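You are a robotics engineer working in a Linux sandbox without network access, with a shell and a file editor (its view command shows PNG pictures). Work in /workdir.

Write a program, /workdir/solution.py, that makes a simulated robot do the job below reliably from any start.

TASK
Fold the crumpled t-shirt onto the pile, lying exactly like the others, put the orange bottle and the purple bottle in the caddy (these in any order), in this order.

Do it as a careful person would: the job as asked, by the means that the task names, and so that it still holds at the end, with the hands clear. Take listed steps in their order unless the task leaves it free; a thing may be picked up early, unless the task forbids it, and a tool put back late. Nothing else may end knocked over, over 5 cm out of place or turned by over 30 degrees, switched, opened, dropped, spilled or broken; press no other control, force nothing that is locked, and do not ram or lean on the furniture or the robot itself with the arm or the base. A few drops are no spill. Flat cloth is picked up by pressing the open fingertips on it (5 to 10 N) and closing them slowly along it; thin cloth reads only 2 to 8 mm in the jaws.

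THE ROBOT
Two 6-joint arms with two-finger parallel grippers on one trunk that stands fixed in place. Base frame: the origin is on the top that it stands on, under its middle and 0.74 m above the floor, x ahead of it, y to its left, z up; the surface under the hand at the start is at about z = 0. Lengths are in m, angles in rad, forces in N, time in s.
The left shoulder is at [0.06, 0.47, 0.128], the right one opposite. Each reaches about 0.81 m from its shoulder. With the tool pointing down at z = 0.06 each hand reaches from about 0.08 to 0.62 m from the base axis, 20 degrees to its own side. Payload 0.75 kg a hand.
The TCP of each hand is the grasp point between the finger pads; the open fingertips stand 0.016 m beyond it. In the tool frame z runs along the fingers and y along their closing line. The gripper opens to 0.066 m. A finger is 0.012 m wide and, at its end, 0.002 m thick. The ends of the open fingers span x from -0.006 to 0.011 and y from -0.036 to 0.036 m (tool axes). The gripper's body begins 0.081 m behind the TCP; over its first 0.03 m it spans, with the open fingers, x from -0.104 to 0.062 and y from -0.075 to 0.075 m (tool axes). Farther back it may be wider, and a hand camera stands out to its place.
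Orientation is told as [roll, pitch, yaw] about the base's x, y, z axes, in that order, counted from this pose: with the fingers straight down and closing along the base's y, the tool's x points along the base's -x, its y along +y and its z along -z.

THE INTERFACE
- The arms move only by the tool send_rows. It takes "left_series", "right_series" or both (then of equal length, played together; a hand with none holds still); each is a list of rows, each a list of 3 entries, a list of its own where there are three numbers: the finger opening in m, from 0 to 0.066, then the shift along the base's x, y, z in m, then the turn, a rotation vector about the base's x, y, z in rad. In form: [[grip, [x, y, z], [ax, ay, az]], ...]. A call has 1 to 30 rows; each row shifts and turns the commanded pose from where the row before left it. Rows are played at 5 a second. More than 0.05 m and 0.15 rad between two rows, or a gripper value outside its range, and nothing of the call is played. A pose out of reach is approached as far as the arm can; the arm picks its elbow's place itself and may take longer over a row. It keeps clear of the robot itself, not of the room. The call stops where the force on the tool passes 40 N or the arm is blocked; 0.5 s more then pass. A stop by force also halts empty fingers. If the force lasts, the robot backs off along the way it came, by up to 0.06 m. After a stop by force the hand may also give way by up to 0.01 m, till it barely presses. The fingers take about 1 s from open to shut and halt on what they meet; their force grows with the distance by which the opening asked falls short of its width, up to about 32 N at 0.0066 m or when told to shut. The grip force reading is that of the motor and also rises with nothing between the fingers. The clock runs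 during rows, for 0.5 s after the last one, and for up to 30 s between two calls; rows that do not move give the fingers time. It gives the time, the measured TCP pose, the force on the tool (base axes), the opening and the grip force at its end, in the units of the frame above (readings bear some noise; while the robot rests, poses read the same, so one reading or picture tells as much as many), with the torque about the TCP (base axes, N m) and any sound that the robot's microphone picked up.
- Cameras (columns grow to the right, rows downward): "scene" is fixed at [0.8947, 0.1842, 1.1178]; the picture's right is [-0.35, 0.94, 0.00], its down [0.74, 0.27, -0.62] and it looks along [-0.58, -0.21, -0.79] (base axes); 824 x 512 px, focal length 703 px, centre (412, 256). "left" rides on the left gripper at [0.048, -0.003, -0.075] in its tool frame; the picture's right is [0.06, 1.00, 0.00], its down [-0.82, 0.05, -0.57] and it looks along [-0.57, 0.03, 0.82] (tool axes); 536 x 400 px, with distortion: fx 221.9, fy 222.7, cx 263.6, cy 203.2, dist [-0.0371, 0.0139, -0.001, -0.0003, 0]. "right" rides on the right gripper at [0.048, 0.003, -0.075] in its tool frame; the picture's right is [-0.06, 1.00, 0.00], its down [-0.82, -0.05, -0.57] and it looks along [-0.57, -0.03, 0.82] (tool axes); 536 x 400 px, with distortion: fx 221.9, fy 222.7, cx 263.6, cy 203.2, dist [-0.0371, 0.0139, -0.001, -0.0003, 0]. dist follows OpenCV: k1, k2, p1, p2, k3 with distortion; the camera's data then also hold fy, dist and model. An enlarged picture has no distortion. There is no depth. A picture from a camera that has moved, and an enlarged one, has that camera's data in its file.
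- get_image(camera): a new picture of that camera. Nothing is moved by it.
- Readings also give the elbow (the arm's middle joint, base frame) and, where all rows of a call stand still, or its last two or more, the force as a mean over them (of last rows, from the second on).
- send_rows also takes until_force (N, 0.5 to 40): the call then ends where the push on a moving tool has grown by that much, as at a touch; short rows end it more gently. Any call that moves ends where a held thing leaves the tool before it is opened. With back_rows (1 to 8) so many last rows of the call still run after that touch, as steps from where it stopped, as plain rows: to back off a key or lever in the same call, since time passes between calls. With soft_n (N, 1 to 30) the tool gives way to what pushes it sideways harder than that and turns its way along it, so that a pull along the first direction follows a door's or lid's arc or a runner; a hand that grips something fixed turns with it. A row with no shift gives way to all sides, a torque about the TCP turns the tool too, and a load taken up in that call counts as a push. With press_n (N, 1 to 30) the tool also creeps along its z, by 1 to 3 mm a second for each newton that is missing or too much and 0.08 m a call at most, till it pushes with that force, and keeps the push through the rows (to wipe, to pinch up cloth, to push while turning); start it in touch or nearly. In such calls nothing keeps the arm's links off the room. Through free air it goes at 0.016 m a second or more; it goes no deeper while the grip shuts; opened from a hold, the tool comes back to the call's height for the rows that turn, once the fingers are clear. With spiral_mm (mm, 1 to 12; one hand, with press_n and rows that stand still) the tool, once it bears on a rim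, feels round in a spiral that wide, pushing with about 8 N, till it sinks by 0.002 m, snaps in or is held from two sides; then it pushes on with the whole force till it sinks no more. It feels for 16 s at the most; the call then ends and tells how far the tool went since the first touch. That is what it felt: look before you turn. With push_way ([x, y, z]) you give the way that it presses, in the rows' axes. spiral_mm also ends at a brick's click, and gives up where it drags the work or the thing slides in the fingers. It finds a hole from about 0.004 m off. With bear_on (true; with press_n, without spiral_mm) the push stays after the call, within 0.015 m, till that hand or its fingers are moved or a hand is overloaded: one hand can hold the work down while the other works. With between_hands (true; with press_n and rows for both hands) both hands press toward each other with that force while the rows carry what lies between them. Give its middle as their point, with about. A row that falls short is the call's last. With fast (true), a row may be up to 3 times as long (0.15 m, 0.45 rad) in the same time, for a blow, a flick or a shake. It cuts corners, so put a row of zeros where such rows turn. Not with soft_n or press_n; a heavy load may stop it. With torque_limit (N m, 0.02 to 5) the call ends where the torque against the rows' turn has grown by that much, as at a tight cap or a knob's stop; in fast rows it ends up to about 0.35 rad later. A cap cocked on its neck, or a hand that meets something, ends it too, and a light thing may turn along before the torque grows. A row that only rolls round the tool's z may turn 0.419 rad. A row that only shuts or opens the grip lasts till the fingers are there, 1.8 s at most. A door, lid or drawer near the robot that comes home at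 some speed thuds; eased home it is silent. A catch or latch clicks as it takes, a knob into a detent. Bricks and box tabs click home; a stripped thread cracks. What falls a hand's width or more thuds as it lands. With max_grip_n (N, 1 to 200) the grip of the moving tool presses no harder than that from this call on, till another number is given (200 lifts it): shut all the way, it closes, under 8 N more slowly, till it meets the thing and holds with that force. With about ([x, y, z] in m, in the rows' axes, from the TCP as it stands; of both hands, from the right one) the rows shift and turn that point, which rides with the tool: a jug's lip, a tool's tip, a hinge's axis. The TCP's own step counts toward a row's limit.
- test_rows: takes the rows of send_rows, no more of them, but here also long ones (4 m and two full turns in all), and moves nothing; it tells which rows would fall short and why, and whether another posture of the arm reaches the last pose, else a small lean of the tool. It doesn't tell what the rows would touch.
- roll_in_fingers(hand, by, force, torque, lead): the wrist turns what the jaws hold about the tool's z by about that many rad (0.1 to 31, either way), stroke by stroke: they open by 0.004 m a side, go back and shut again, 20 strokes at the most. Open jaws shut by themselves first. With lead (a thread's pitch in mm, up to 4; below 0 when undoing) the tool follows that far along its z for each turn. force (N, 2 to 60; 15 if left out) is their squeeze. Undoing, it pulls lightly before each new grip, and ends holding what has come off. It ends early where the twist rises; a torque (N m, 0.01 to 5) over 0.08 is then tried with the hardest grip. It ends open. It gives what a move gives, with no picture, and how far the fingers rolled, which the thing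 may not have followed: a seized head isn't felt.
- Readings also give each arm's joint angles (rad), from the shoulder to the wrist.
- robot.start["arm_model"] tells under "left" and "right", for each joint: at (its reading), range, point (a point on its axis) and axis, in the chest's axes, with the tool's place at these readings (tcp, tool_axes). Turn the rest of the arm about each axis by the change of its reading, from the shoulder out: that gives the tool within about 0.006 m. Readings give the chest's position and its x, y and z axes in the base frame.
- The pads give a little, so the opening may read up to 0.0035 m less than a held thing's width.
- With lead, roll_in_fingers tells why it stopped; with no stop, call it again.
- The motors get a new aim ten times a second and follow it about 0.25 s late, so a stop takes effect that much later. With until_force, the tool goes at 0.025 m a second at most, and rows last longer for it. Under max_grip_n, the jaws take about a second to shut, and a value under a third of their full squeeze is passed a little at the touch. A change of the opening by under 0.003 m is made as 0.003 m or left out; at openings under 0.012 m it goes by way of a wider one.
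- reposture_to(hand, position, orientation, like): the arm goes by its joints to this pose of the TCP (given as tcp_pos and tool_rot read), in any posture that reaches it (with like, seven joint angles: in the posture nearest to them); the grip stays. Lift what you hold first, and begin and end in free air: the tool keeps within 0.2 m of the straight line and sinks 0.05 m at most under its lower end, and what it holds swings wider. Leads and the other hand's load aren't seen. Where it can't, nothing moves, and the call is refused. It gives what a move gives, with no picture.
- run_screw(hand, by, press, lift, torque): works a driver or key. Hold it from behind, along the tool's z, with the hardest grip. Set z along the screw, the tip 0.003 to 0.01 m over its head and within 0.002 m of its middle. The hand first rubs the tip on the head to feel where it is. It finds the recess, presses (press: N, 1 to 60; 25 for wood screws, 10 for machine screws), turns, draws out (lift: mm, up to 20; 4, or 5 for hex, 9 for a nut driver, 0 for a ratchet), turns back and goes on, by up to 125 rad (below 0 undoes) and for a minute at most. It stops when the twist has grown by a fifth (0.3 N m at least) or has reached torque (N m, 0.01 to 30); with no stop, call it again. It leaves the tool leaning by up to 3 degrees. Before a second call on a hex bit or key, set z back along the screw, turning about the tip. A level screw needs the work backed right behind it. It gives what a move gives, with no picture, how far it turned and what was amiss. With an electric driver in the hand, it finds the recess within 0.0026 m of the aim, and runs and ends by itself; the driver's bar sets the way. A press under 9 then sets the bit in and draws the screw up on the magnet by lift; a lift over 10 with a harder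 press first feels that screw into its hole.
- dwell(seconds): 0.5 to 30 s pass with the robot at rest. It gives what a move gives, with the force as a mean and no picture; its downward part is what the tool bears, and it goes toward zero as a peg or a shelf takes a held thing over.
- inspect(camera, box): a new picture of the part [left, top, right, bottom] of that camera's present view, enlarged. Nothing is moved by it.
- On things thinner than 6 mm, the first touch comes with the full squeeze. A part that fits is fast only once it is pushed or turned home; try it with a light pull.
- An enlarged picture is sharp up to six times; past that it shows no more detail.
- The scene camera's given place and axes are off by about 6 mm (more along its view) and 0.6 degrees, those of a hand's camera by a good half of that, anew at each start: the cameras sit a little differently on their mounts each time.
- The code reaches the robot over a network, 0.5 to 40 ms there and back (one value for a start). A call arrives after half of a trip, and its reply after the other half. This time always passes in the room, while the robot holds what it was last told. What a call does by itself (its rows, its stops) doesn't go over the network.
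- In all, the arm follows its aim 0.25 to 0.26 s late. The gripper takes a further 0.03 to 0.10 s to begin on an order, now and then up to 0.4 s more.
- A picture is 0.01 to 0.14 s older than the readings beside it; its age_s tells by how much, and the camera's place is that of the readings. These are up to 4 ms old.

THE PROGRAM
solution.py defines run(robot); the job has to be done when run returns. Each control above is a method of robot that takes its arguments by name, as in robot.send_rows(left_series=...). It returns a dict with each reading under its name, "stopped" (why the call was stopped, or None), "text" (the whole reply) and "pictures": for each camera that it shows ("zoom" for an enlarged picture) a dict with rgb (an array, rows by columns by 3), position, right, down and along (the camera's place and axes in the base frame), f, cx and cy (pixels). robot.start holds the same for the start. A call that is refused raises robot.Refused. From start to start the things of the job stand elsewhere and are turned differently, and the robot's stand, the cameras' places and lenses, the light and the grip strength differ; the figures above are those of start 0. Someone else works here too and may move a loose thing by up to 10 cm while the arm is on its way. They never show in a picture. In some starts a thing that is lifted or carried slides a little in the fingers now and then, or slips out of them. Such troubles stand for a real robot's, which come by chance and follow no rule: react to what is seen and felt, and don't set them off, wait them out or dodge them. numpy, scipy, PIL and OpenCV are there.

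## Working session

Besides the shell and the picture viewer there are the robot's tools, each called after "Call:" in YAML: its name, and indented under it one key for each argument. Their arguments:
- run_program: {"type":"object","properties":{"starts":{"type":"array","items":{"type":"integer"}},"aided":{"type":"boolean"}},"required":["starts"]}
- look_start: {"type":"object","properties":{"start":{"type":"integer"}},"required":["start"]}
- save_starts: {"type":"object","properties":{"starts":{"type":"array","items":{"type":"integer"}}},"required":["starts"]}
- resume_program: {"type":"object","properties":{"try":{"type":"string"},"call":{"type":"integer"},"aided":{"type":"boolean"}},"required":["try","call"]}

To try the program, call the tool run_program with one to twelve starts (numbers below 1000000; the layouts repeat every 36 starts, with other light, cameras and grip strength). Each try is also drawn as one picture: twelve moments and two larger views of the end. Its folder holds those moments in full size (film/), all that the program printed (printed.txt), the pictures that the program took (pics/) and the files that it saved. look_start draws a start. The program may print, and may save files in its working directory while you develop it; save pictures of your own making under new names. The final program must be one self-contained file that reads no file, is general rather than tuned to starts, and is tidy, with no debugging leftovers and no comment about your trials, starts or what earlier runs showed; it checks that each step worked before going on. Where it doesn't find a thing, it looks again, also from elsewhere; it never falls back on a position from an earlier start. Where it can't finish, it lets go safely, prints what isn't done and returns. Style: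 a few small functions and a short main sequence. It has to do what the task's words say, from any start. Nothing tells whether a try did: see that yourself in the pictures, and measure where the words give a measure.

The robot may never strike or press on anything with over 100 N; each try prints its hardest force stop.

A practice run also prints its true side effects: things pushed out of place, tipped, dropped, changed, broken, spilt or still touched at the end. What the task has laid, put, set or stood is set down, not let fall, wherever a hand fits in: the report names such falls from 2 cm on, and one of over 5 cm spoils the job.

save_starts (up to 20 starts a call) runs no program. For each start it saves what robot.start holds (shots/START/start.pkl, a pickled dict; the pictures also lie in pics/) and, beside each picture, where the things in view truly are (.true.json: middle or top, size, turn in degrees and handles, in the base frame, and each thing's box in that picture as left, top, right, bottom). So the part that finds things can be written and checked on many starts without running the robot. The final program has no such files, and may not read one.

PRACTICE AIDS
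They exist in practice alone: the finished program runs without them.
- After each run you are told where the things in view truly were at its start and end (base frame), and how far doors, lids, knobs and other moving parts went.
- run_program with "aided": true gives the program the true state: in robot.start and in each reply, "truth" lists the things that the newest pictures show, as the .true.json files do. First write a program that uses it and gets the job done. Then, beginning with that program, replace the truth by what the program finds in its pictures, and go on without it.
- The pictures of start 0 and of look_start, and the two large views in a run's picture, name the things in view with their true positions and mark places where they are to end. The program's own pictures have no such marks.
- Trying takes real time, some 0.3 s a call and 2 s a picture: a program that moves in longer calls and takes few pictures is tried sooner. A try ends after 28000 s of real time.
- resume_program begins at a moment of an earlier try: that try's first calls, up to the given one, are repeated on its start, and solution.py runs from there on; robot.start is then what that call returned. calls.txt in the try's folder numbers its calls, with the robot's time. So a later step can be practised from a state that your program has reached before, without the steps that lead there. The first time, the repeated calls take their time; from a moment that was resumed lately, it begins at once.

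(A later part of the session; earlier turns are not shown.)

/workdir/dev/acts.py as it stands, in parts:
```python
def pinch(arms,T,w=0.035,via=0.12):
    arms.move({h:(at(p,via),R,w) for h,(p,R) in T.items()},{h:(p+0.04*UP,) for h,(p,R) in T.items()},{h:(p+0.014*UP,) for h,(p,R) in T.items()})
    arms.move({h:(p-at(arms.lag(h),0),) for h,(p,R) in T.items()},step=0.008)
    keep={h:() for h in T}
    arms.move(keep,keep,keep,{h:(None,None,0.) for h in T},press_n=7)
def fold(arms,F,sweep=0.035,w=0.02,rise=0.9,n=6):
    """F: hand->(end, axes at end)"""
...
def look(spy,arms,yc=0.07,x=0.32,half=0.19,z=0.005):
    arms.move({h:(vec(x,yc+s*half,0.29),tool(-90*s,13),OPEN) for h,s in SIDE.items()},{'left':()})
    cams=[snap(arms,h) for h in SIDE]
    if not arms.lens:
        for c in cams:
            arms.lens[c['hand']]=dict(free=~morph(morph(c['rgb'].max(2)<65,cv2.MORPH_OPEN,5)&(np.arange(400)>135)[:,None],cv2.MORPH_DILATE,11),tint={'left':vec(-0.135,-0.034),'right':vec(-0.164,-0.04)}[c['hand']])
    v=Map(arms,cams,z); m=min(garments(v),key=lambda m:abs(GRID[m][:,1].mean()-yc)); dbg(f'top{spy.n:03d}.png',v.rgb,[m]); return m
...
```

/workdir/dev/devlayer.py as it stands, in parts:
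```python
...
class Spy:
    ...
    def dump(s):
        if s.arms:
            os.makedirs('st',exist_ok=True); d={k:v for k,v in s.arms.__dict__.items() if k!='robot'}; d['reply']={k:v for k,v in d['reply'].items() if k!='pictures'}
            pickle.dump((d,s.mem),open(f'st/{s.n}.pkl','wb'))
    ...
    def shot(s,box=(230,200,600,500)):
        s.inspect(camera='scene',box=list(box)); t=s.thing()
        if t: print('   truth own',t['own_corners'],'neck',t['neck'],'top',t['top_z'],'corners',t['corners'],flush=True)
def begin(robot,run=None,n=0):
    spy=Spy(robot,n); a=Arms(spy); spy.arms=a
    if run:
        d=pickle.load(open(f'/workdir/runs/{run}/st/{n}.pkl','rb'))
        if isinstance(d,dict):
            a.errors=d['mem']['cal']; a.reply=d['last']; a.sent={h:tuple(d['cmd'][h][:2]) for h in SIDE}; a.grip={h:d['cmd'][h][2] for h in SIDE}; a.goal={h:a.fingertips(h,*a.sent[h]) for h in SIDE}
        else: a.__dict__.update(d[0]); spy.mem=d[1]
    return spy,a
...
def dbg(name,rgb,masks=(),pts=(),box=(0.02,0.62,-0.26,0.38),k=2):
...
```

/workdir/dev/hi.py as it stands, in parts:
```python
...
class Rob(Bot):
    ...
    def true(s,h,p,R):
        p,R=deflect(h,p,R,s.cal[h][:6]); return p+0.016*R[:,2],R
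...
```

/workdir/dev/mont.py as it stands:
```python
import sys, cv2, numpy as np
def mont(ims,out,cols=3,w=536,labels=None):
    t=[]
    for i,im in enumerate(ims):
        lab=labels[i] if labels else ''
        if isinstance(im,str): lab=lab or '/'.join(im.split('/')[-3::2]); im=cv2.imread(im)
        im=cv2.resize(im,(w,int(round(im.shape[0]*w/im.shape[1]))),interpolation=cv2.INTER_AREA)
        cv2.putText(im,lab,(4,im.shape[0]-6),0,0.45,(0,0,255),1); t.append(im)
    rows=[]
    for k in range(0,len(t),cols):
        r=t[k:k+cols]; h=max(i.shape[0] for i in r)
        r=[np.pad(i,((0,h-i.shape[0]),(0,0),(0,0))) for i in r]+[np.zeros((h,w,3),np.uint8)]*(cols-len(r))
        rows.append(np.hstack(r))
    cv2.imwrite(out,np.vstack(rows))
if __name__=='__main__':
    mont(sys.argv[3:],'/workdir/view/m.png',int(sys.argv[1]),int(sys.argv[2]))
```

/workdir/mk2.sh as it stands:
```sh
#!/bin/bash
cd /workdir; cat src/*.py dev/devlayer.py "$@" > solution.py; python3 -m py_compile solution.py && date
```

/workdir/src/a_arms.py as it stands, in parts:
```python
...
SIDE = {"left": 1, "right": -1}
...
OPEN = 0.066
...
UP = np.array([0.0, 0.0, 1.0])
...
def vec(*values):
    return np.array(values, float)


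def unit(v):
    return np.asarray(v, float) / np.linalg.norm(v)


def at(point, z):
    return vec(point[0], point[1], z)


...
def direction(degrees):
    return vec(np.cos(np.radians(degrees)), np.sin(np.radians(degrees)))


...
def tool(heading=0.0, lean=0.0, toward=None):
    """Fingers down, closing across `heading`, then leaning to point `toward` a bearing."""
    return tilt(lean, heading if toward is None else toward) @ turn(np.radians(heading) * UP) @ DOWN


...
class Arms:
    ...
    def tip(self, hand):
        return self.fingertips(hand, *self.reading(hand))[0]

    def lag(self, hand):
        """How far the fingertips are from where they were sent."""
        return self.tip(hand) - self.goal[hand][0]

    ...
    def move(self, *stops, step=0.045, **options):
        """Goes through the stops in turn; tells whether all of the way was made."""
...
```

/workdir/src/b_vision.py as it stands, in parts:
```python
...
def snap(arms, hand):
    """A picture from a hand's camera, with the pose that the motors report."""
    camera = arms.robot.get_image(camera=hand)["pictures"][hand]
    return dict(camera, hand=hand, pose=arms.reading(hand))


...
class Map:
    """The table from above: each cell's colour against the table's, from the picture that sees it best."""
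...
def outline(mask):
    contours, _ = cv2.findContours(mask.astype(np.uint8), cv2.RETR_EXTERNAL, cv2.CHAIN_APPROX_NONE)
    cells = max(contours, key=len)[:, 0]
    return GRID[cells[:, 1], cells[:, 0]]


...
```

View /workdir/view/m.png

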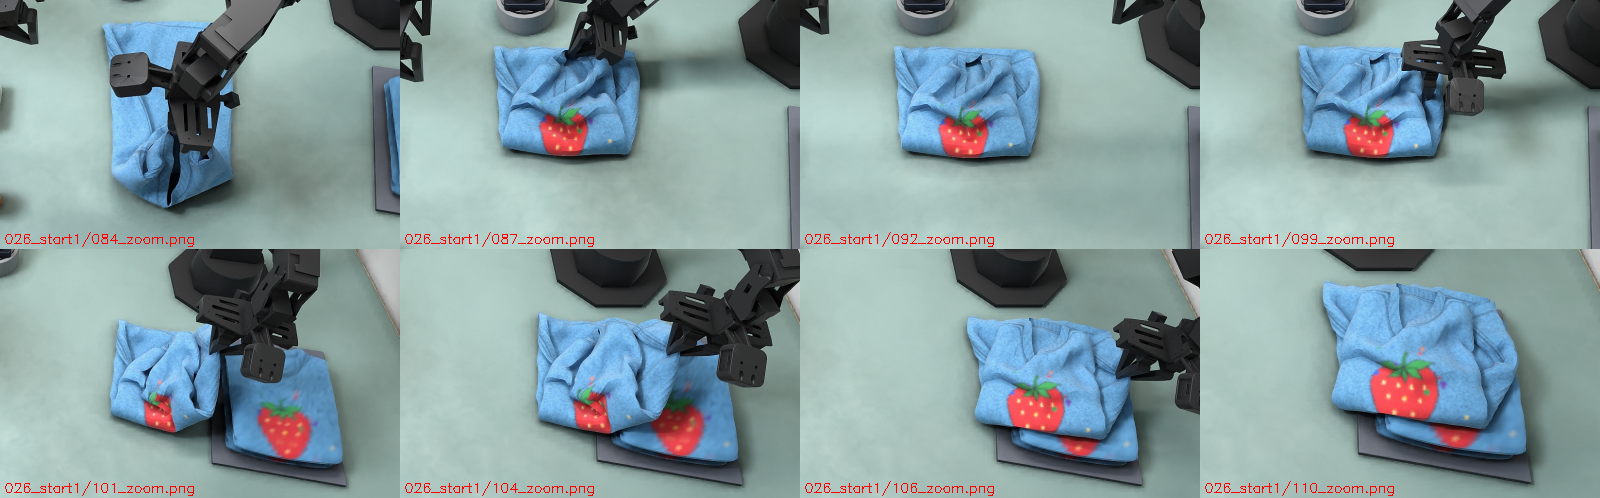

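```bash
cd /workdir; cat >> dev/acts.py <<'EOF'
def hemfold(arms,h,end,high=0.075,sweep=0.02):
    p=arms.tip(h); d=unit(at(end-p,0)); D=np.linalg.norm((end-p)[:2])
    arms.move({h:(at(p+d*0.15*D,high*0.6),)},{h:(at(p+d*0.5*D,high+0.012),)},{h:()},{h:(at(p+d*0.85*D,high*0.6),)},{h:(end+0.008*UP,)},step=0.02)
    e=end-arms.lag(h)
    arms.move({h:(e,)},{h:(None,None,0.02)},{h:(e+d*sweep,)},step=0.012)
    arms.move({h:(e+d*sweep+0.09*UP,)})
def halve3(spy,arms,m,short=0.045):
    o=outline(m); T={}; tip=o[:,0].max(); yc=o[o[:,0]>tip-0.1][:,1]; yc=(yc.min()+yc.max())/2
    hem=o[o[:,0]<o[:,0].min()+0.04]; lo,hi=hem[:,1].min(),hem[:,1].max(); half=max((hi-lo)/2-0.016,0.062)
    for h,s in SIDE.items():
        y=(lo+hi)/2+s*half; x=hem[abs(hem[:,1]-y)<0.008][:,0].min(); T[h]=(vec(max(x+0.012,0.11),y,0.007),tool(-90*s,25))
    F={h:(vec(tip-short-0.015,yc+s*half,0.022),T[h][1]) for h,s in SIDE.items()}
    print('[ corners',T['left'][0],T['right'][0],tip,yc,lo,hi)
    pinch(arms,T,w=0.04); fold(arms,F,n=8,sweep=0.02,rise=0.9)
def flip4(spy,arms,m,centre,a,z0,L=0.2,end=0.09):
    o=outline(m); x0=np.percentile(o[:,0],10); near=o[o[:,0]<x0+0.03]; lo,hi=near[:,1].min(),near[:,1].max(); half=(hi-lo)/2-0.02
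    grips={h:vec(near[abs(near[:,1]-(lo+hi)/2-s*half)<0.008][:,0].min()+0.012,(lo+hi)/2+s*half) for h,s in SIDE.items()}
    print('[ grips',grips,x0,o[:,0].max(),lo,hi,np.percentile(o[:,1],[5,95]))
    pinch(arms,{h:(at(p,0.007),tool(-90*SIDE[h],24)) for h,p in grips.items()},w=0.045)
    P={h:arms.tip(h) for h in SIDE}
    arms.move(*[{h:(at(P[h][:2]+vec(dx,0),z),) for h in SIDE} for dx,z in((0.015,0.07),(0.06,0.17),(0.11,0.25),(0.11,L+z0+0.08))],step=0.03); spy.shot((250,130,620,450))
    u,v=direction(a),direction(a+90)
    def st(s,z): return {h:(at(centre+u*(end-L*s)+v*half*k,z0+L*z),tool(a-90*k,24)) for h,k in SIDE.items()}
    arms.move(st(1.2,1.35),st(1.2,1.35),st(1.2,1.35),step=0.03); spy.shot((330,80,700,380))
    arms.move(*[st(s,z) for s,z in((1.2,1.12),(0.95,0.97),(0.65,0.72),(0.35,0.45))],step=0.025); spy.shot((330,150,700,450))
    arms.move(*[st(s,z) for s,z in((0.12,0.22),(0,0.07))],step=0.025)
    P={h:arms.goal[h][0] for h in SIDE}; u=at(u,0)
    arms.move({h:(None,None,0.03) for h in SIDE},{h:(P[h]+u*0.025+0.005*UP,) for h in SIDE},{h:(P[h]+u*0.03+0.09*UP,) for h in SIDE},step=0.02)
EOF
cat > dev/e22.py <<'EOF'
def run(robot):
    spy,arms=begin(robot,'016_start1',36); yc=0.075
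    hemfold(arms,'left',vec(0.112,yc+0.055,0.012)); arms.move({'left':(vec(0.3,0.28,0.15),)})
    hemfold(arms,'right',vec(0.112,yc-0.045,0.012)); arms.move({'right':(vec(0.3,-0.16,0.15),)}); spy.shot()
    pinch(arms,{'left':(vec(0.41,0.262,0.004),tool(0)),'right':(vec(0.392,-0.147,0.003),tool(0))},w=0.032)
    fold(arms,{'left':(vec(0.405,0.082,0.015),tool(0))})
    arms.move({'left':(vec(0.3,0.3,0.15),)})
    fold(arms,{'right':(vec(0.388,0.084,0.02),tool(0))})
    m=look(spy,arms,half=0.17); spy.shot()
    halve3(spy,arms,m)
    m=look(spy,arms,x=0.36,half=0.15,z=0.012); spy.shot()
    flip4(spy,arms,m,vec(0.30,0.21),-10,0.)
    m=look(spy,arms,yc=0.16,x=0.3,half=0.16,z=0.012); spy.shot((380,240,680,460))
EOF
./mk2.sh dev/acts.py dev/e22.py
```

```text
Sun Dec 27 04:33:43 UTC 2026
```

Call:
resume_program:
  try: "016_start1"
  call: 36
  aided: true

```text
start 1: the program ran to its end; ended at 131 s after 51 calls; force stops 0; side effects: none; picture: runs/027_start1/film.png
truly, at the start (base frame, m): painting t-shirt middle [0.272, 0.044, 0.032], its own corners (two of the hem, then the upper outer ends) [[0.349, 0.064, 0.001], [0.279, 0.042, 0.001], [0.205, 0.133, 0.001], [0.341, -0.021, 0.001]], the middle of its top edge [0.185, 0.051, 0.005], 20% lying open; orange bottle middle [0.444, -0.199, 0.044], turned 108.0 degrees; paint caddy top [0.286, -0.271, 0.004], turned -86.0 degrees; purple bottle middle [0.389, -0.338, 0.044], turned -79.0 degrees; folded t-shirt middle [0.35, 0.497, 0.039], turned 80.0 degrees; folded t-shirt middle [0.342, 0.503, 0.018], turned 79.0 degrees; shirt board middle [0.345, 0.495, 0.004], turned 79.0 degrees; caddy middle [0.286, -0.271, 0.02], turned -86.0 degrees
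truly, at the end (base frame, m): painting t-shirt middle [0.336, 0.199, 0.016], its own corners (two of the hem, then the upper outer ends) [[0.246, 0.169, 0.006], [0.259, 0.271, 0.002], [0.317, 0.222, 0.024], [0.343, 0.228, 0.006]], the middle of its top edge [0.214, 0.203, 0.002], 27% lying open; orange bottle middle [0.444, -0.199, 0.044], turned 108.0 degrees; paint caddy top [0.286, -0.271, 0.004], turned -86.0 degrees; purple bottle middle [0.389, -0.338, 0.044], turned -79.0 degrees; folded t-shirt middle [0.35, 0.497, 0.039], turned 80.0 degrees; folded t-shirt middle [0.342, 0.503, 0.018], turned 79.0 degrees; shirt board middle [0.345, 0.495, 0.004], turned 79.0 degrees; caddy middle [0.286, -0.271, 0.02], turned -86.0 degrees
, [0.387, 0.092, 0.016], [0.364, 0.095, 0.024]] neck [0.499, 0.072, 0.002] top 0.042 corners [[0.483, -0.019, 0.02], [0.5, 0.154, 0.016], [0.304, 0.162, 0.027], [0.308, -0.028, 0.031]]
[ grips {'left': array([0.318, 0.14 ]), 'right': array([ 0.312, -0.008])} 0.3020000000000003 0.5160000000000005 -0.02799999999999947 0.1600000000000007 [-0.028  0.164]
[73] flip4.pinch t=106.4 w=314 | l [318 141  19] e[ 0  1 -2] F[ 0 -1  2] g0.0454 | r [310  -6  19] e[-2  2 -2] F[0 2 3] g0.0454 
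[74] flip4.pinch t=107.3 w=322 | l [321 137  12] e[ 3 -2  5] F[-1  2 14] g0.0446 | r [312  -5  11] e[-2  5  4] F[-1 -1  9] g0.0454 
[75] flip4.pinch t=109.3 w=344 | l [323 139  12] e[5 0 5] F[ 3 -1  9] g0.0072 | r [317  -7  11] e[3 3 4] F[-2 -2 10] g0.0079 
[76] run.flip4 t=112.2 w=381 | l [432 140 273] e[-1  1 -7] F[-6  2 -4] g0.0065 | r [427  -2 258] e[  0   5 -22] F[-2 -2 -3] g0.0076 
   truth own [[0.441, 0.049, 0.088], [0.442, 0.135, 0.09], [0.425, 0.1, 0.18], [0.433, 0.098, 0.207]] neck [0.412, 0.09, 0.068] top 0.292 corners [[0.474, 0.009, 0.112], [0.47, 0.147, 0.101], [0.409, 0.151, 0.228], [0.427, -0.026, 0.264]]
[78] run.flip4 t=115.7 w=418 | l [167 310 270] e[2 1 0] F[ 2 -2  1] g0.0065 | r [136 166 258] e[ -4   2 -12] F[-2 -9 -5] g0.0076 
   truth own [[0.161, 0.214, 0.089], [0.18, 0.292, 0.087], [0.156, 0.264, 0.177], [0.162, 0.262, 0.205]] neck [0.14, 0.255, 0.065] top 0.29 corners [[0.21, 0.302, 0.099], [0.167, 0.338, 0.273], [0.131, 0.141, 0.261], [0.151, 0.139, 0.226]]
[80] run.flip4 t=118.9 w=471 | l [327 282  87] e[-6  3 -3] F[-2  0 -1] g0.0065 | r [302 133  78] e[ -4  -1 -12] F[-3 -8  0] g0.0076 
   truth own [[0.211, 0.198, 0.003], [0.228, 0.291, 0.001], [0.279, 0.239, 0.028], [0.31, 0.236, 0.022]] neck [0.166, 0.242, 0.002] top 0.106 corners [[0.34, 0.297, 0.054], [0.176, 0.312, 0.007], [0.155, 0.17, 0.004], [0.31, 0.104, 0.047]]
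[82] run.flip4 t=120.7 w=504 | l [396 268  14] e[-5  1  0] F[-4  0  4] g0.0065 | r [365 127  15] e[-11   6   1] F[-5 -8  7] g0.0072 
[83] run.flip4 t=128.5 w=575 | l [426 264  90] e[ -5   2 -14] F[ 0  0 -3] g0.0302 | r [401 116  68] e[ -4   0 -36] F[ 2  1 -3] g0.0302 
[84] run.look t=130.5 w=578 | l [301 321 284] e[ 1  1 -6] F[ 0  0 -2] g0.0659 | r [301   4 272] e[  1   4 -18] F[-2 -3 -4] g0.0659 
   truth own [[0.246, 0.169, 0.006], [0.259, 0.271, 0.002], [0.317, 0.222, 0.024], [0.343, 0.228, 0.006]] neck [0.214, 0.203, 0.002] top 0.043 corners [[0.413, 0.097, 0.016], [0.423, 0.291, 0.021], [0.211, 0.272, 0.006], [0.214, 0.124, 0.009]]
```

```bash
cd /workdir; R=$(ls -d runs/* | tail -1); grep '^\[ ' $R/printed.txt; python3 dev/mont.py 4 400 $(ls $R/pics/*_zoom.png | tail -7)
```

```text
[ corners [0.11  0.152 0.007] [0.11  0.016 0.007] 0.5260000000000005 0.06800000000000062 5.551115123125783e-16 0.1680000000000007
[ grips {'left': array([0.318, 0.14 ]), 'right': array([ 0.312, -0.008])} 0.3020000000000003 0.5160000000000005 -0.02799999999999947 0.1600000000000007 [-0.028  0.164]
```

View /workdir/view/m.png

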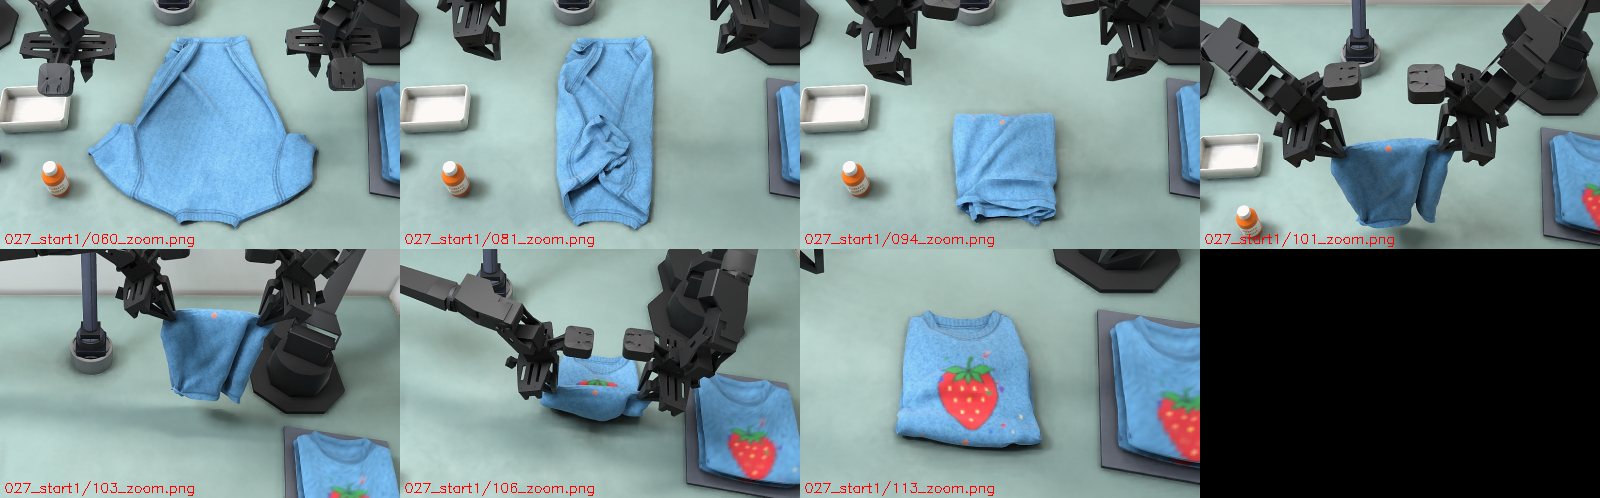

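```bash
cd /workdir; R=runs/027_start1; ls $R/top*; python3 dev/mont.py 3 540 $R/top*.png $R/pics/081_zoom.png $R/pics/094_zoom.png $R/pics/113_zoom.png
```

```text
runs/027_start1/top060.png
runs/027_start1/top071.png
runs/027_start1/top086.png
```

View /workdir/view/m.png

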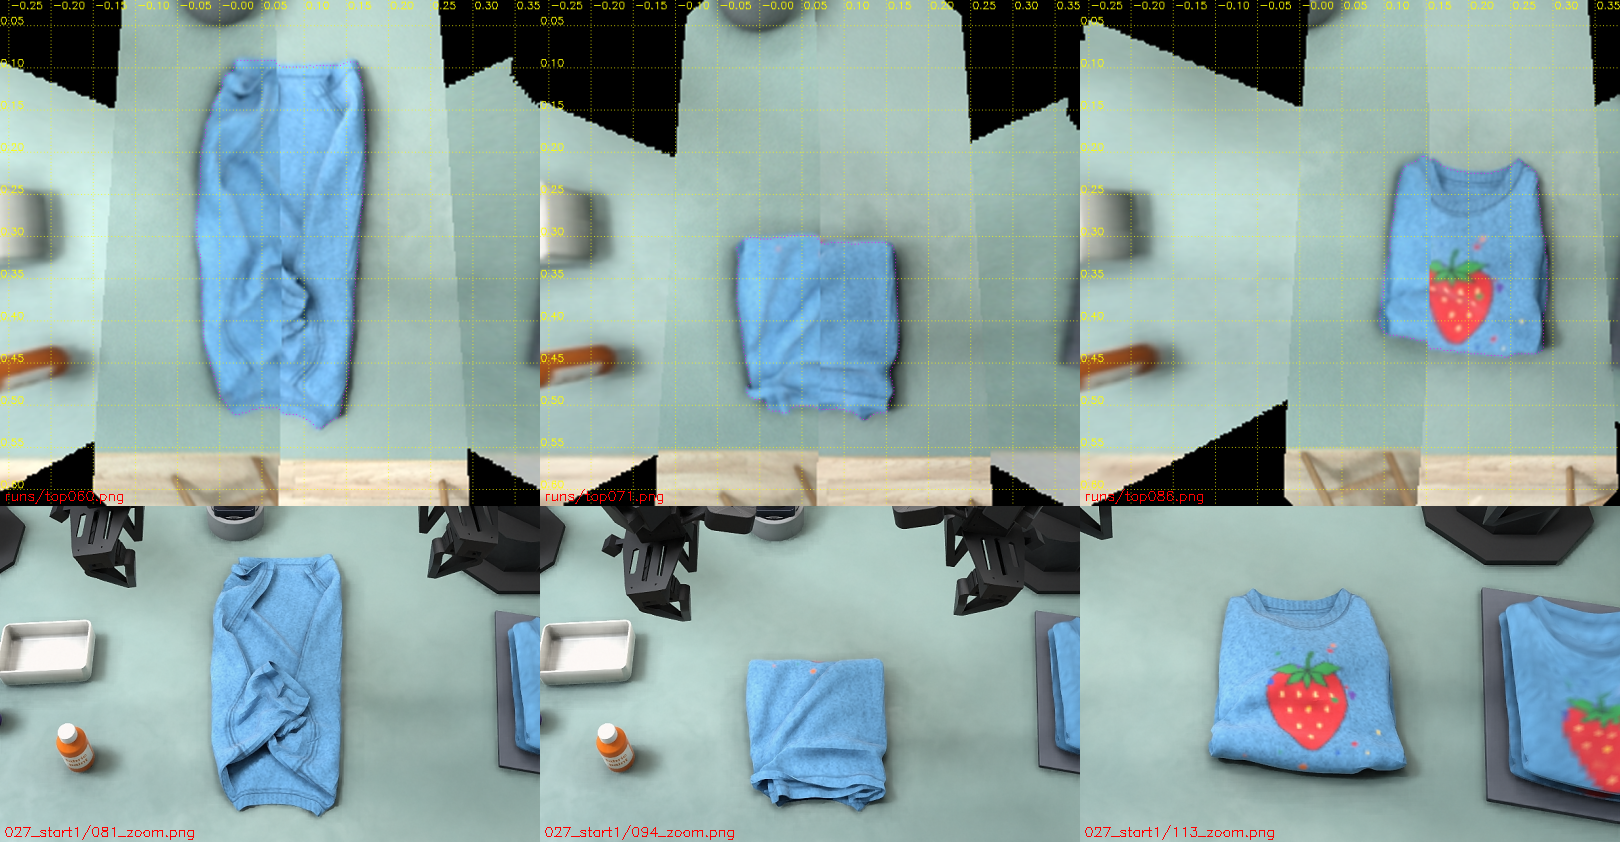

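```bash
cd /workdir; cat >> dev/acts.py <<'EOF'
def pile_look(spy,arms,c=vec(0.35,0.497),z=0.065):
    arms.move({'left':(vec(c[0]-0.06,c[1],0.3),tool(0),OPEN)},{'left':()}); cam=snap(arms,'left'); v=Map(arms,[cam],z)
    dbg(f'top{spy.n:03d}.png',v.rgb,box=(0.16,0.56,0.3,0.7),k=3); spy.shot((600,260,800,470))
def drag2(spy,arms,m,a=-10,pc=vec(0.35,0.497),high=0.13,along=0.01,w=0.04):
    u,v=direction(a),direction(a+90)
    o=outline(m); su,sv=o@u,o@v; um=(su.min()+su.max())/2+along; near=sv[abs(su-um)<0.012]; edge=near.max(); width=edge-near.min(); print('[ package',su.min(),su.max(),edge,width)
    p=u*um+v*(edge-w/2+0.008)
    arms.move({'right':(vec(0.25,-0.2,0.2),tool(30))})
    pinch(arms,{'left':(at(p,0.008),tool(a))},w=w); spy.shot((380,240,680,460))
    end=pc+v*(width/2-w+0.008+0.015)+u*along
    arms.move({'left':(at(p+v*0.005,0.06),)},{'left':(at(end-v*0.21,high),tool(a,20,a-90))},{'left':()},step=0.02); spy.shot((450,200,820,470))
    arms.move({'left':(at(end-v*0.10,high-0.01),)},step=0.015); spy.shot((500,220,820,470))
    arms.move({'left':(at(end-v*0.03,0.095),)},{'left':(at(end,0.075),)},step=0.015); spy.shot((500,220,820,470))
    p=arms.goal['left'][0]; e=at(v,0)
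    arms.move({'left':(None,None,0.035)},{'left':(p+e*0.02+0.01*UP,)},{'left':(p+e*0.03+0.08*UP,)},step=0.02)
    pile_look(spy,arms)
EOF
cat > dev/e23.py <<'EOF'
def run(robot):
    spy,arms=begin(robot,'027_start1',84)
    m=look(spy,arms,yc=0.16,x=0.3,half=0.16,z=0.012)
    drag2(spy,arms,m)
EOF
./mk2.sh dev/acts.py dev/e23.py
```

```text
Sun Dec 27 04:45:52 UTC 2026
```

Call:
resume_program:
  try: "027_start1"
  call: 84
  aided: true

```text
start 1: the program ran to its end; ended at 151 s after 18 calls; force stops 0; side effects: none; picture: runs/028_start1/film.png
truly, at the start (base frame, m): painting t-shirt middle [0.272, 0.044, 0.032], its own corners (two of the hem, then the upper outer ends) [[0.349, 0.064, 0.001], [0.279, 0.042, 0.001], [0.205, 0.133, 0.001], [0.341, -0.021, 0.001]], the middle of its top edge [0.185, 0.051, 0.005], 20% lying open; orange bottle middle [0.444, -0.199, 0.044], turned 108.0 degrees; paint caddy top [0.286, -0.271, 0.004], turned -86.0 degrees; purple bottle middle [0.389, -0.338, 0.044], turned -79.0 degrees; folded t-shirt middle [0.35, 0.497, 0.039], turned 80.0 degrees; folded t-shirt middle [0.342, 0.503, 0.018], turned 79.0 degrees; shirt board middle [0.345, 0.495, 0.004], turned 79.0 degrees; caddy middle [0.286, -0.271, 0.02], turned -86.0 degrees
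truly, at the end (base frame, m): painting t-shirt middle [0.351, 0.433, 0.052], its own corners (two of the hem, then the upper outer ends) [[0.323, 0.28, 0.01], [0.259, 0.39, 0.002], [0.313, 0.44, 0.057], [0.336, 0.4, 0.058]], the middle of its top edge [0.252, 0.487, 0.051], 30% lying open; orange bottle middle [0.444, -0.199, 0.044], turned 108.0 degrees; paint caddy top [0.286, -0.271, 0.004], turned -86.0 degrees; purple bottle middle [0.389, -0.338, 0.044], turned -79.0 degrees; caddy middle [0.286, -0.271, 0.02], turned -86.0 degrees; folded t-shirt middle [0.35, 0.502, 0.039], turned 81.0 degrees; folded t-shirt middle [0.342, 0.503, 0.018], turned 79.0 degrees; shirt board middle [0.345, 0.495, 0.004], turned 79.0 degrees
[85] run.look t=131.4 w=1 | l [301 321 284] e[ 1  1 -6] F[ 1  0 -2] g0.0659 | r [301   4 272] e[  1   4 -18] F[3 6 4] g0.0659 
[ package 0.1596914864331375 0.398928263669922 0.35065763792434956 0.19382626644964182
[88] run.drag2 t=134.0 w=7 | r [ 250 -194  192] e[ 0  6 -8] F[3 4 1] g0.0659 
[89] drag2.pinch t=137.3 w=14 | l [344 285  24] e[0 2 2] F[1 0 2] g0.0392 
[90] drag2.pinch t=138.2 w=29 | l [344 283  11] e[1 2 3] F[-1  0  3] g0.0392 
[91] drag2.pinch t=140.2 w=45 | l [344 279   8] e[ 0 -2  0] F[ 0 -1  9] g0.0032 
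   truth own [[0.246, 0.181, 0.006], [0.262, 0.29, 0.006], [0.318, 0.233, 0.018], [0.345, 0.236, 0.005]] neck [0.215, 0.224, 0.002] top 0.039 corners [[0.425, 0.299, 0.021], [0.218, 0.295, 0.005], [0.212, 0.144, 0.01], [0.409, 0.102, 0.02]]
[93] run.drag2 t=142.8 w=64 | l [336 369 120] e[ -1   2 -10] F[ 3 -1 -1] g0.0032 
   truth own [[0.247, 0.258, 0.007], [0.256, 0.374, 0.012], [0.316, 0.325, 0.016], [0.34, 0.322, 0.007]] neck [0.25, 0.336, 0.014] top 0.134 corners [[0.387, 0.376, 0.041], [0.266, 0.41, 0.04], [0.233, 0.236, 0.007], [0.406, 0.201, 0.03]]
[95] run.drag2 t=145.0 w=83 | l [352 474 114] e[-4 -2 -6] F[-3 -1 -1] g0.0032 
   truth own [[0.272, 0.235, 0.01], [0.256, 0.401, 0.008], [0.31, 0.377, 0.027], [0.33, 0.348, 0.021]] neck [0.246, 0.417, 0.041] top 0.129 corners [[0.424, 0.287, 0.023], [0.366, 0.477, 0.117], [0.232, 0.456, 0.06], [0.278, 0.227, 0.008]]
[97] run.drag2 t=147.2 w=106 | l [369 570  69] e[-5 -4 -6] F[-4 -3  0] g0.0032 
   truth own [[0.323, 0.279, 0.01], [0.259, 0.391, 0.002], [0.314, 0.441, 0.059], [0.336, 0.401, 0.059]] neck [0.252, 0.487, 0.051] top 0.091 corners [[0.442, 0.365, 0.035], [0.381, 0.571, 0.071], [0.238, 0.528, 0.06], [0.331, 0.273, 0.008]]
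[99] run.drag2 t=149.5 w=117 | l [377 602 141] e[ -2  -2 -14] F[ 0  0 -2] g0.0353 
[100] drag2.pile_look t=151.3 w=119 | l [291 499 291] e[ 1  2 -9] F[ 0  0 -2] g0.0655 
   truth own [[0.323, 0.28, 0.01], [0.259, 0.39, 0.002], [0.313, 0.44, 0.057], [0.336, 0.4, 0.058]] neck [0.252, 0.487, 0.051] top 0.092 corners [[0.444, 0.364, 0.03], [0.381, 0.572, 0.072], [0.238, 0.527, 0.061], [0.331, 0.273, 0.008]]
```

```bash
cd /workdir; R=$(ls -d runs/* | tail -1); grep '^\[ ' $R/printed.txt; python3 dev/mont.py 3 480 $(ls $R/pics/*_zoom.png | tail -5) $(ls $R/top*.png | tail -1)
```

```text
[ package 0.1596914864331375 0.398928263669922 0.35065763792434956 0.19382626644964182
```

View /workdir/view/m.png

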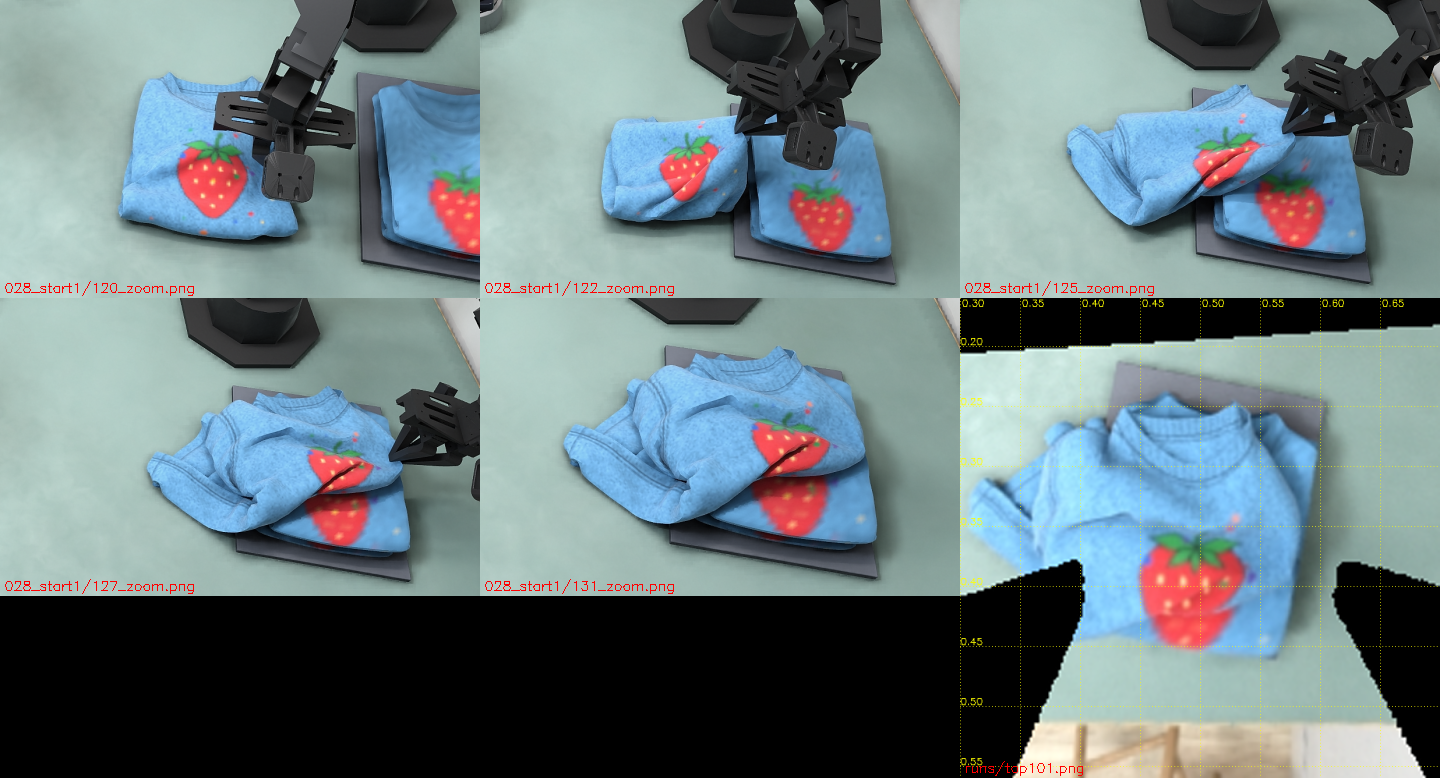

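```bash
cd /workdir; cat > dev/lay.py <<'EOF'
import json,glob,numpy as np
L=[]
for s in range(36):
    t=json.load(open(glob.glob(f'/workdir/shots/{s}/pics/*scene.true.json')[0]))['things']
    for f in glob.glob(f'/workdir/shots/{s}/pics/*.true.json'):
        t+=json.load(open(f))['things']
    g=lambda n:next((x for x in t if x['name']==n),None)
    L.append({k:g(n) for k,n in dict(heap='painting t-shirt',board='shirt board',caddy='caddy',orange='orange bottle',purple='purple bottle',top='folded t-shirt').items()})
if __name__=='__main__':
    for s,l in enumerate(L):
        f=lambda k:(f"{l[k]['centre'][0]:.3f},{l[k]['centre'][1]:+.3f}"+(f" {((l[k]['yaw']+(0 if k=='caddy' else 90))+90)%180-90:+3.0f}" if k in('board','caddy','top') else '')) if l[k] else '-'
        print(s,'heap',f('heap'),'| board',f('board'),'| top',f('top'),'| caddy',f('caddy'),'| o',f('orange'),'| p',f('purple'))
EOF
python3 dev/lay.py
```

```text
0 heap 0.289,+0.098 | board - | top - | caddy 0.241,-0.174 +84 | o 0.415,-0.182 | p 0.416,-0.314
1 heap 0.272,+0.044 | board 0.345,+0.495 -11 | top 0.350,+0.497 -10 | caddy 0.286,-0.271 -86 | o 0.444,-0.199 | p 0.389,-0.338
2 heap 0.261,+0.126 | board - | top - | caddy 0.263,-0.240 -50 | o 0.436,-0.185 | p 0.408,-0.296
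3 heap 0.359,+0.074 | board - | top - | caddy 0.258,-0.292 -90 | o 0.437,-0.242 | p 0.350,-0.348
4 heap 0.283,+0.006 | board 0.320,+0.428 -13 | top 0.324,+0.429 -12 | caddy 0.257,-0.357 +74 | o 0.371,-0.307 | p 0.434,-0.386
5 heap 0.360,+0.081 | board 0.374,+0.462 -25 | top 0.378,+0.463 -24 | caddy 0.270,-0.267 +87 | o 0.435,-0.262 | p 0.368,-0.388
6 heap 0.239,+0.181 | board - | top - | caddy 0.229,-0.238 -83 | o 0.361,-0.210 | p 0.353,-0.302
7 heap 0.247,+0.173 | board - | top - | caddy 0.252,-0.222 -84 | o 0.402,-0.144 | p 0.437,-0.265
8 heap 0.351,+0.151 | board 0.352,+0.492 -21 | top 0.357,+0.493 -20 | caddy 0.271,-0.223 -58 | o 0.411,-0.212 | p 0.430,-0.342
9 heap 0.367,+0.071 | board - | top - | caddy 0.255,-0.269 -50 | o 0.437,-0.280 | p 0.432,-0.368
10 heap 0.348,+0.175 | board - | top - | caddy 0.269,-0.187 -57 | o 0.442,-0.206 | p 0.426,-0.299
11 heap 0.271,+0.149 | board - | top - | caddy 0.259,-0.226 -81 | o 0.421,-0.157 | p 0.390,-0.302
12 heap 0.255,+0.171 | board 0.329,+0.490  +2 | top 0.333,+0.493  +3 | caddy 0.192,-0.233 -66 | o 0.401,-0.253 | p 0.333,-0.363
13 heap 0.225,+0.161 | board - | top - | caddy 0.227,-0.235 +74 | o 0.432,-0.160 | p 0.419,-0.301
14 heap 0.217,+0.073 | board 0.330,+0.421 -19 | top 0.335,+0.422 -18 | caddy 0.208,-0.322 +75 | o 0.362,-0.279 | p 0.314,-0.393
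15 heap 0.343,+0.082 | board - | top - | caddy 0.220,-0.240 -80 | o 0.450,-0.231 | p 0.367,-0.261
16 heap 0.337,+0.104 | board - | top - | caddy 0.226,-0.259 -63 | o 0.409,-0.167 | p 0.418,-0.268
17 heap 0.232,+0.045 | board - | top - | caddy 0.236,-0.239 +76 | o 0.369,-0.221 | p 0.330,-0.324
18 heap 0.265,+0.144 | board - | top - | caddy 0.270,-0.218 +74 | o 0.404,-0.212 | p 0.376,-0.297
19 heap 0.249,+0.207 | board - | top - | caddy 0.255,-0.255 +85 | o 0.404,-0.176 | p 0.358,-0.305
20 heap 0.321,-0.028 | board 0.301,+0.421 -15 | top 0.306,+0.423 -14 | caddy 0.282,-0.269 +59 | o 0.442,-0.286 | p 0.417,-0.356
21 heap 0.284,+0.189 | board - | top - | caddy 0.301,-0.240 +73 | o 0.424,-0.135 | p 0.426,-0.317
22 heap 0.350,+0.122 | board - | top - | caddy 0.250,-0.266 +79 | o 0.408,-0.170 | p 0.372,-0.309
23 heap 0.347,+0.088 | board 0.341,+0.427 +15 | top 0.344,+0.431 +15 | caddy 0.248,-0.321 -83 | o 0.419,-0.273 | p 0.428,-0.350
24 heap 0.272,+0.120 | board - | top - | caddy 0.262,-0.238 +80 | o 0.410,-0.248 | p 0.399,-0.362
25 heap 0.140,+0.128 | board - | top - | caddy 0.132,-0.250 -83 | o 0.336,-0.130 | p 0.279,-0.255
26 heap 0.238,+0.121 | board - | top - | caddy 0.223,-0.236 +10 | o 0.438,-0.176 | p 0.438,-0.265
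27 heap 0.363,+0.124 | board 0.363,+0.511 +17 | top 0.366,+0.515 +18 | caddy 0.259,-0.235 +74 | o 0.443,-0.186 | p 0.436,-0.296
28 heap 0.244,+0.050 | board - | top - | caddy 0.231,-0.327 +63 | o 0.457,-0.207 | p 0.348,-0.405
29 heap 0.237,+0.206 | board - | top - | caddy 0.223,-0.268 +37 | o 0.407,-0.131 | p 0.384,-0.272
30 heap 0.306,+0.181 | board - | top - | caddy 0.222,-0.234 +56 | o 0.409,-0.128 | p 0.363,-0.259
31 heap 0.299,+0.202 | board - | top - | caddy 0.279,-0.194 +77 | o 0.412,-0.141 | p 0.432,-0.292
32 heap 0.367,+0.119 | board - | top - | caddy 0.243,-0.204 -90 | o 0.412,-0.128 | p 0.365,-0.312
33 heap 0.276,+0.149 | board - | top - | caddy 0.259,-0.178 -69 | o 0.411,-0.157 | p 0.379,-0.256
34 heap 0.287,+0.141 | board - | top - | caddy 0.247,-0.232 +53 | o 0.449,-0.256 | p 0.403,-0.332
35 heap 0.272,+0.078 | board - | top - | caddy 0.246,-0.190 +72 | o 0.442,-0.201 | p 0.364,-0.306
```

```bash
cd /workdir; python3 dev/mont.py 3 540 shots/{1,27,19,25,29,31}/pics/*scene.png
```

```text
(no output)
```

View /workdir/view/m.png

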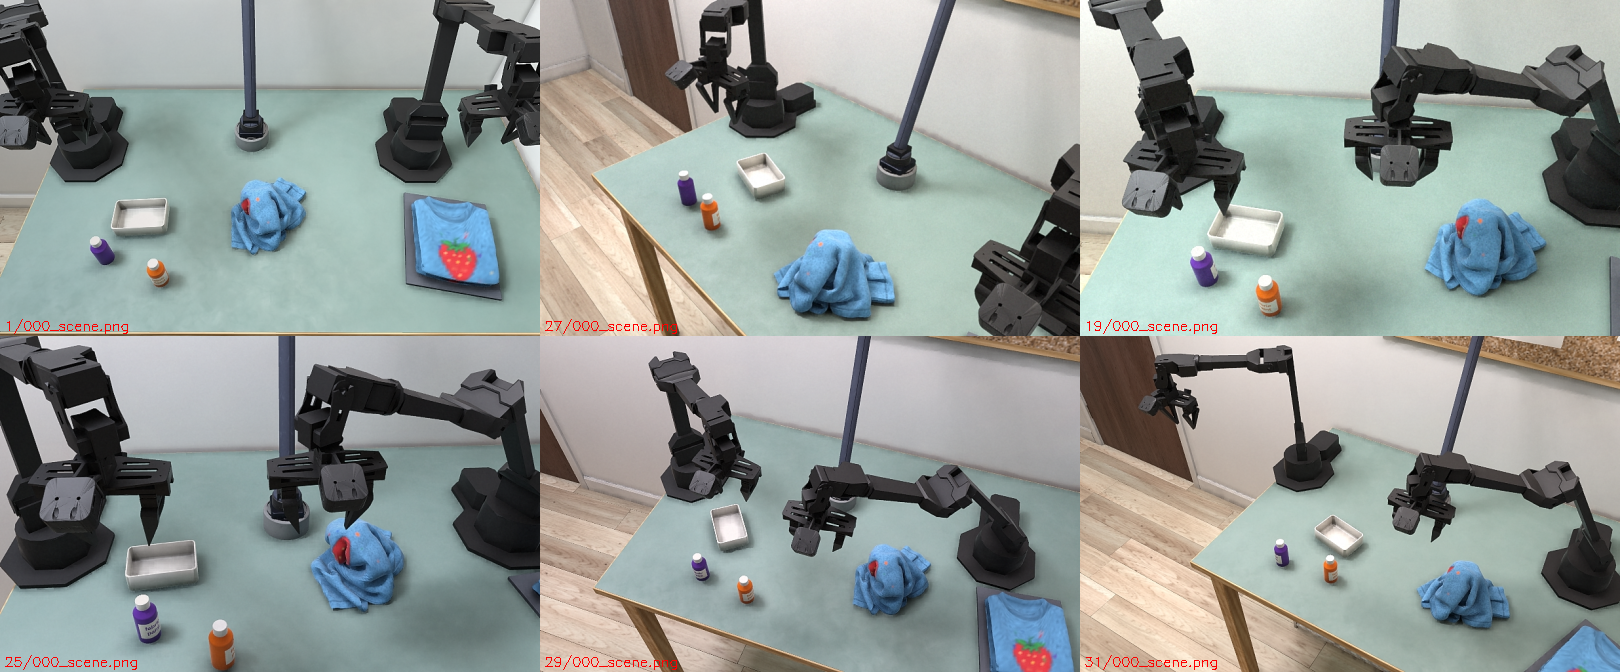

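```bash
cd /workdir; cat > dev/e24.py <<'EOF'
VIEWS=[{'left':((0.27,0.47,0.32),0,0),'right':((0.27,-0.3,0.32),0,0)},
       {'left':((0.36,0.38,0.2),-30,0),'right':((0.36,-0.38,0.2),30,0)},
       {'left':((0.45,0.27,0.18),0,10),'right':((0.45,-0.17,0.18),0,10)},
       {'left':((0.32,0.27,0.29),-90,13),'right':((0.32,-0.11,0.29),90,13)},
       {'left':((0.17,0.25,0.2),-45,10),'right':((0.17,-0.15,0.2),45,10)},
       {'left':((0.22,0.22,0.32),-10,0),'right':((0.22,-0.1,0.32),10,0)}]
def run(robot):
    spy,arms=begin(robot); cams=[]; truths=[]
    arms.move({h:(at(arms.tip(h),0.3),None,OPEN) for h in SIDE})
    for view in VIEWS:
        arms.move({h:(vec(*p),tool(hd,l)) for h,(p,hd,l) in view.items()},{'left':()})
        for h in SIDE: cams.append(snap(arms,h)); truths.append(spy.truth)
    pickle.dump((cams,truths),open('views.pkl','wb'))
EOF
./mk2.sh dev/e24.py
```

```text
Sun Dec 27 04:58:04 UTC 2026
```

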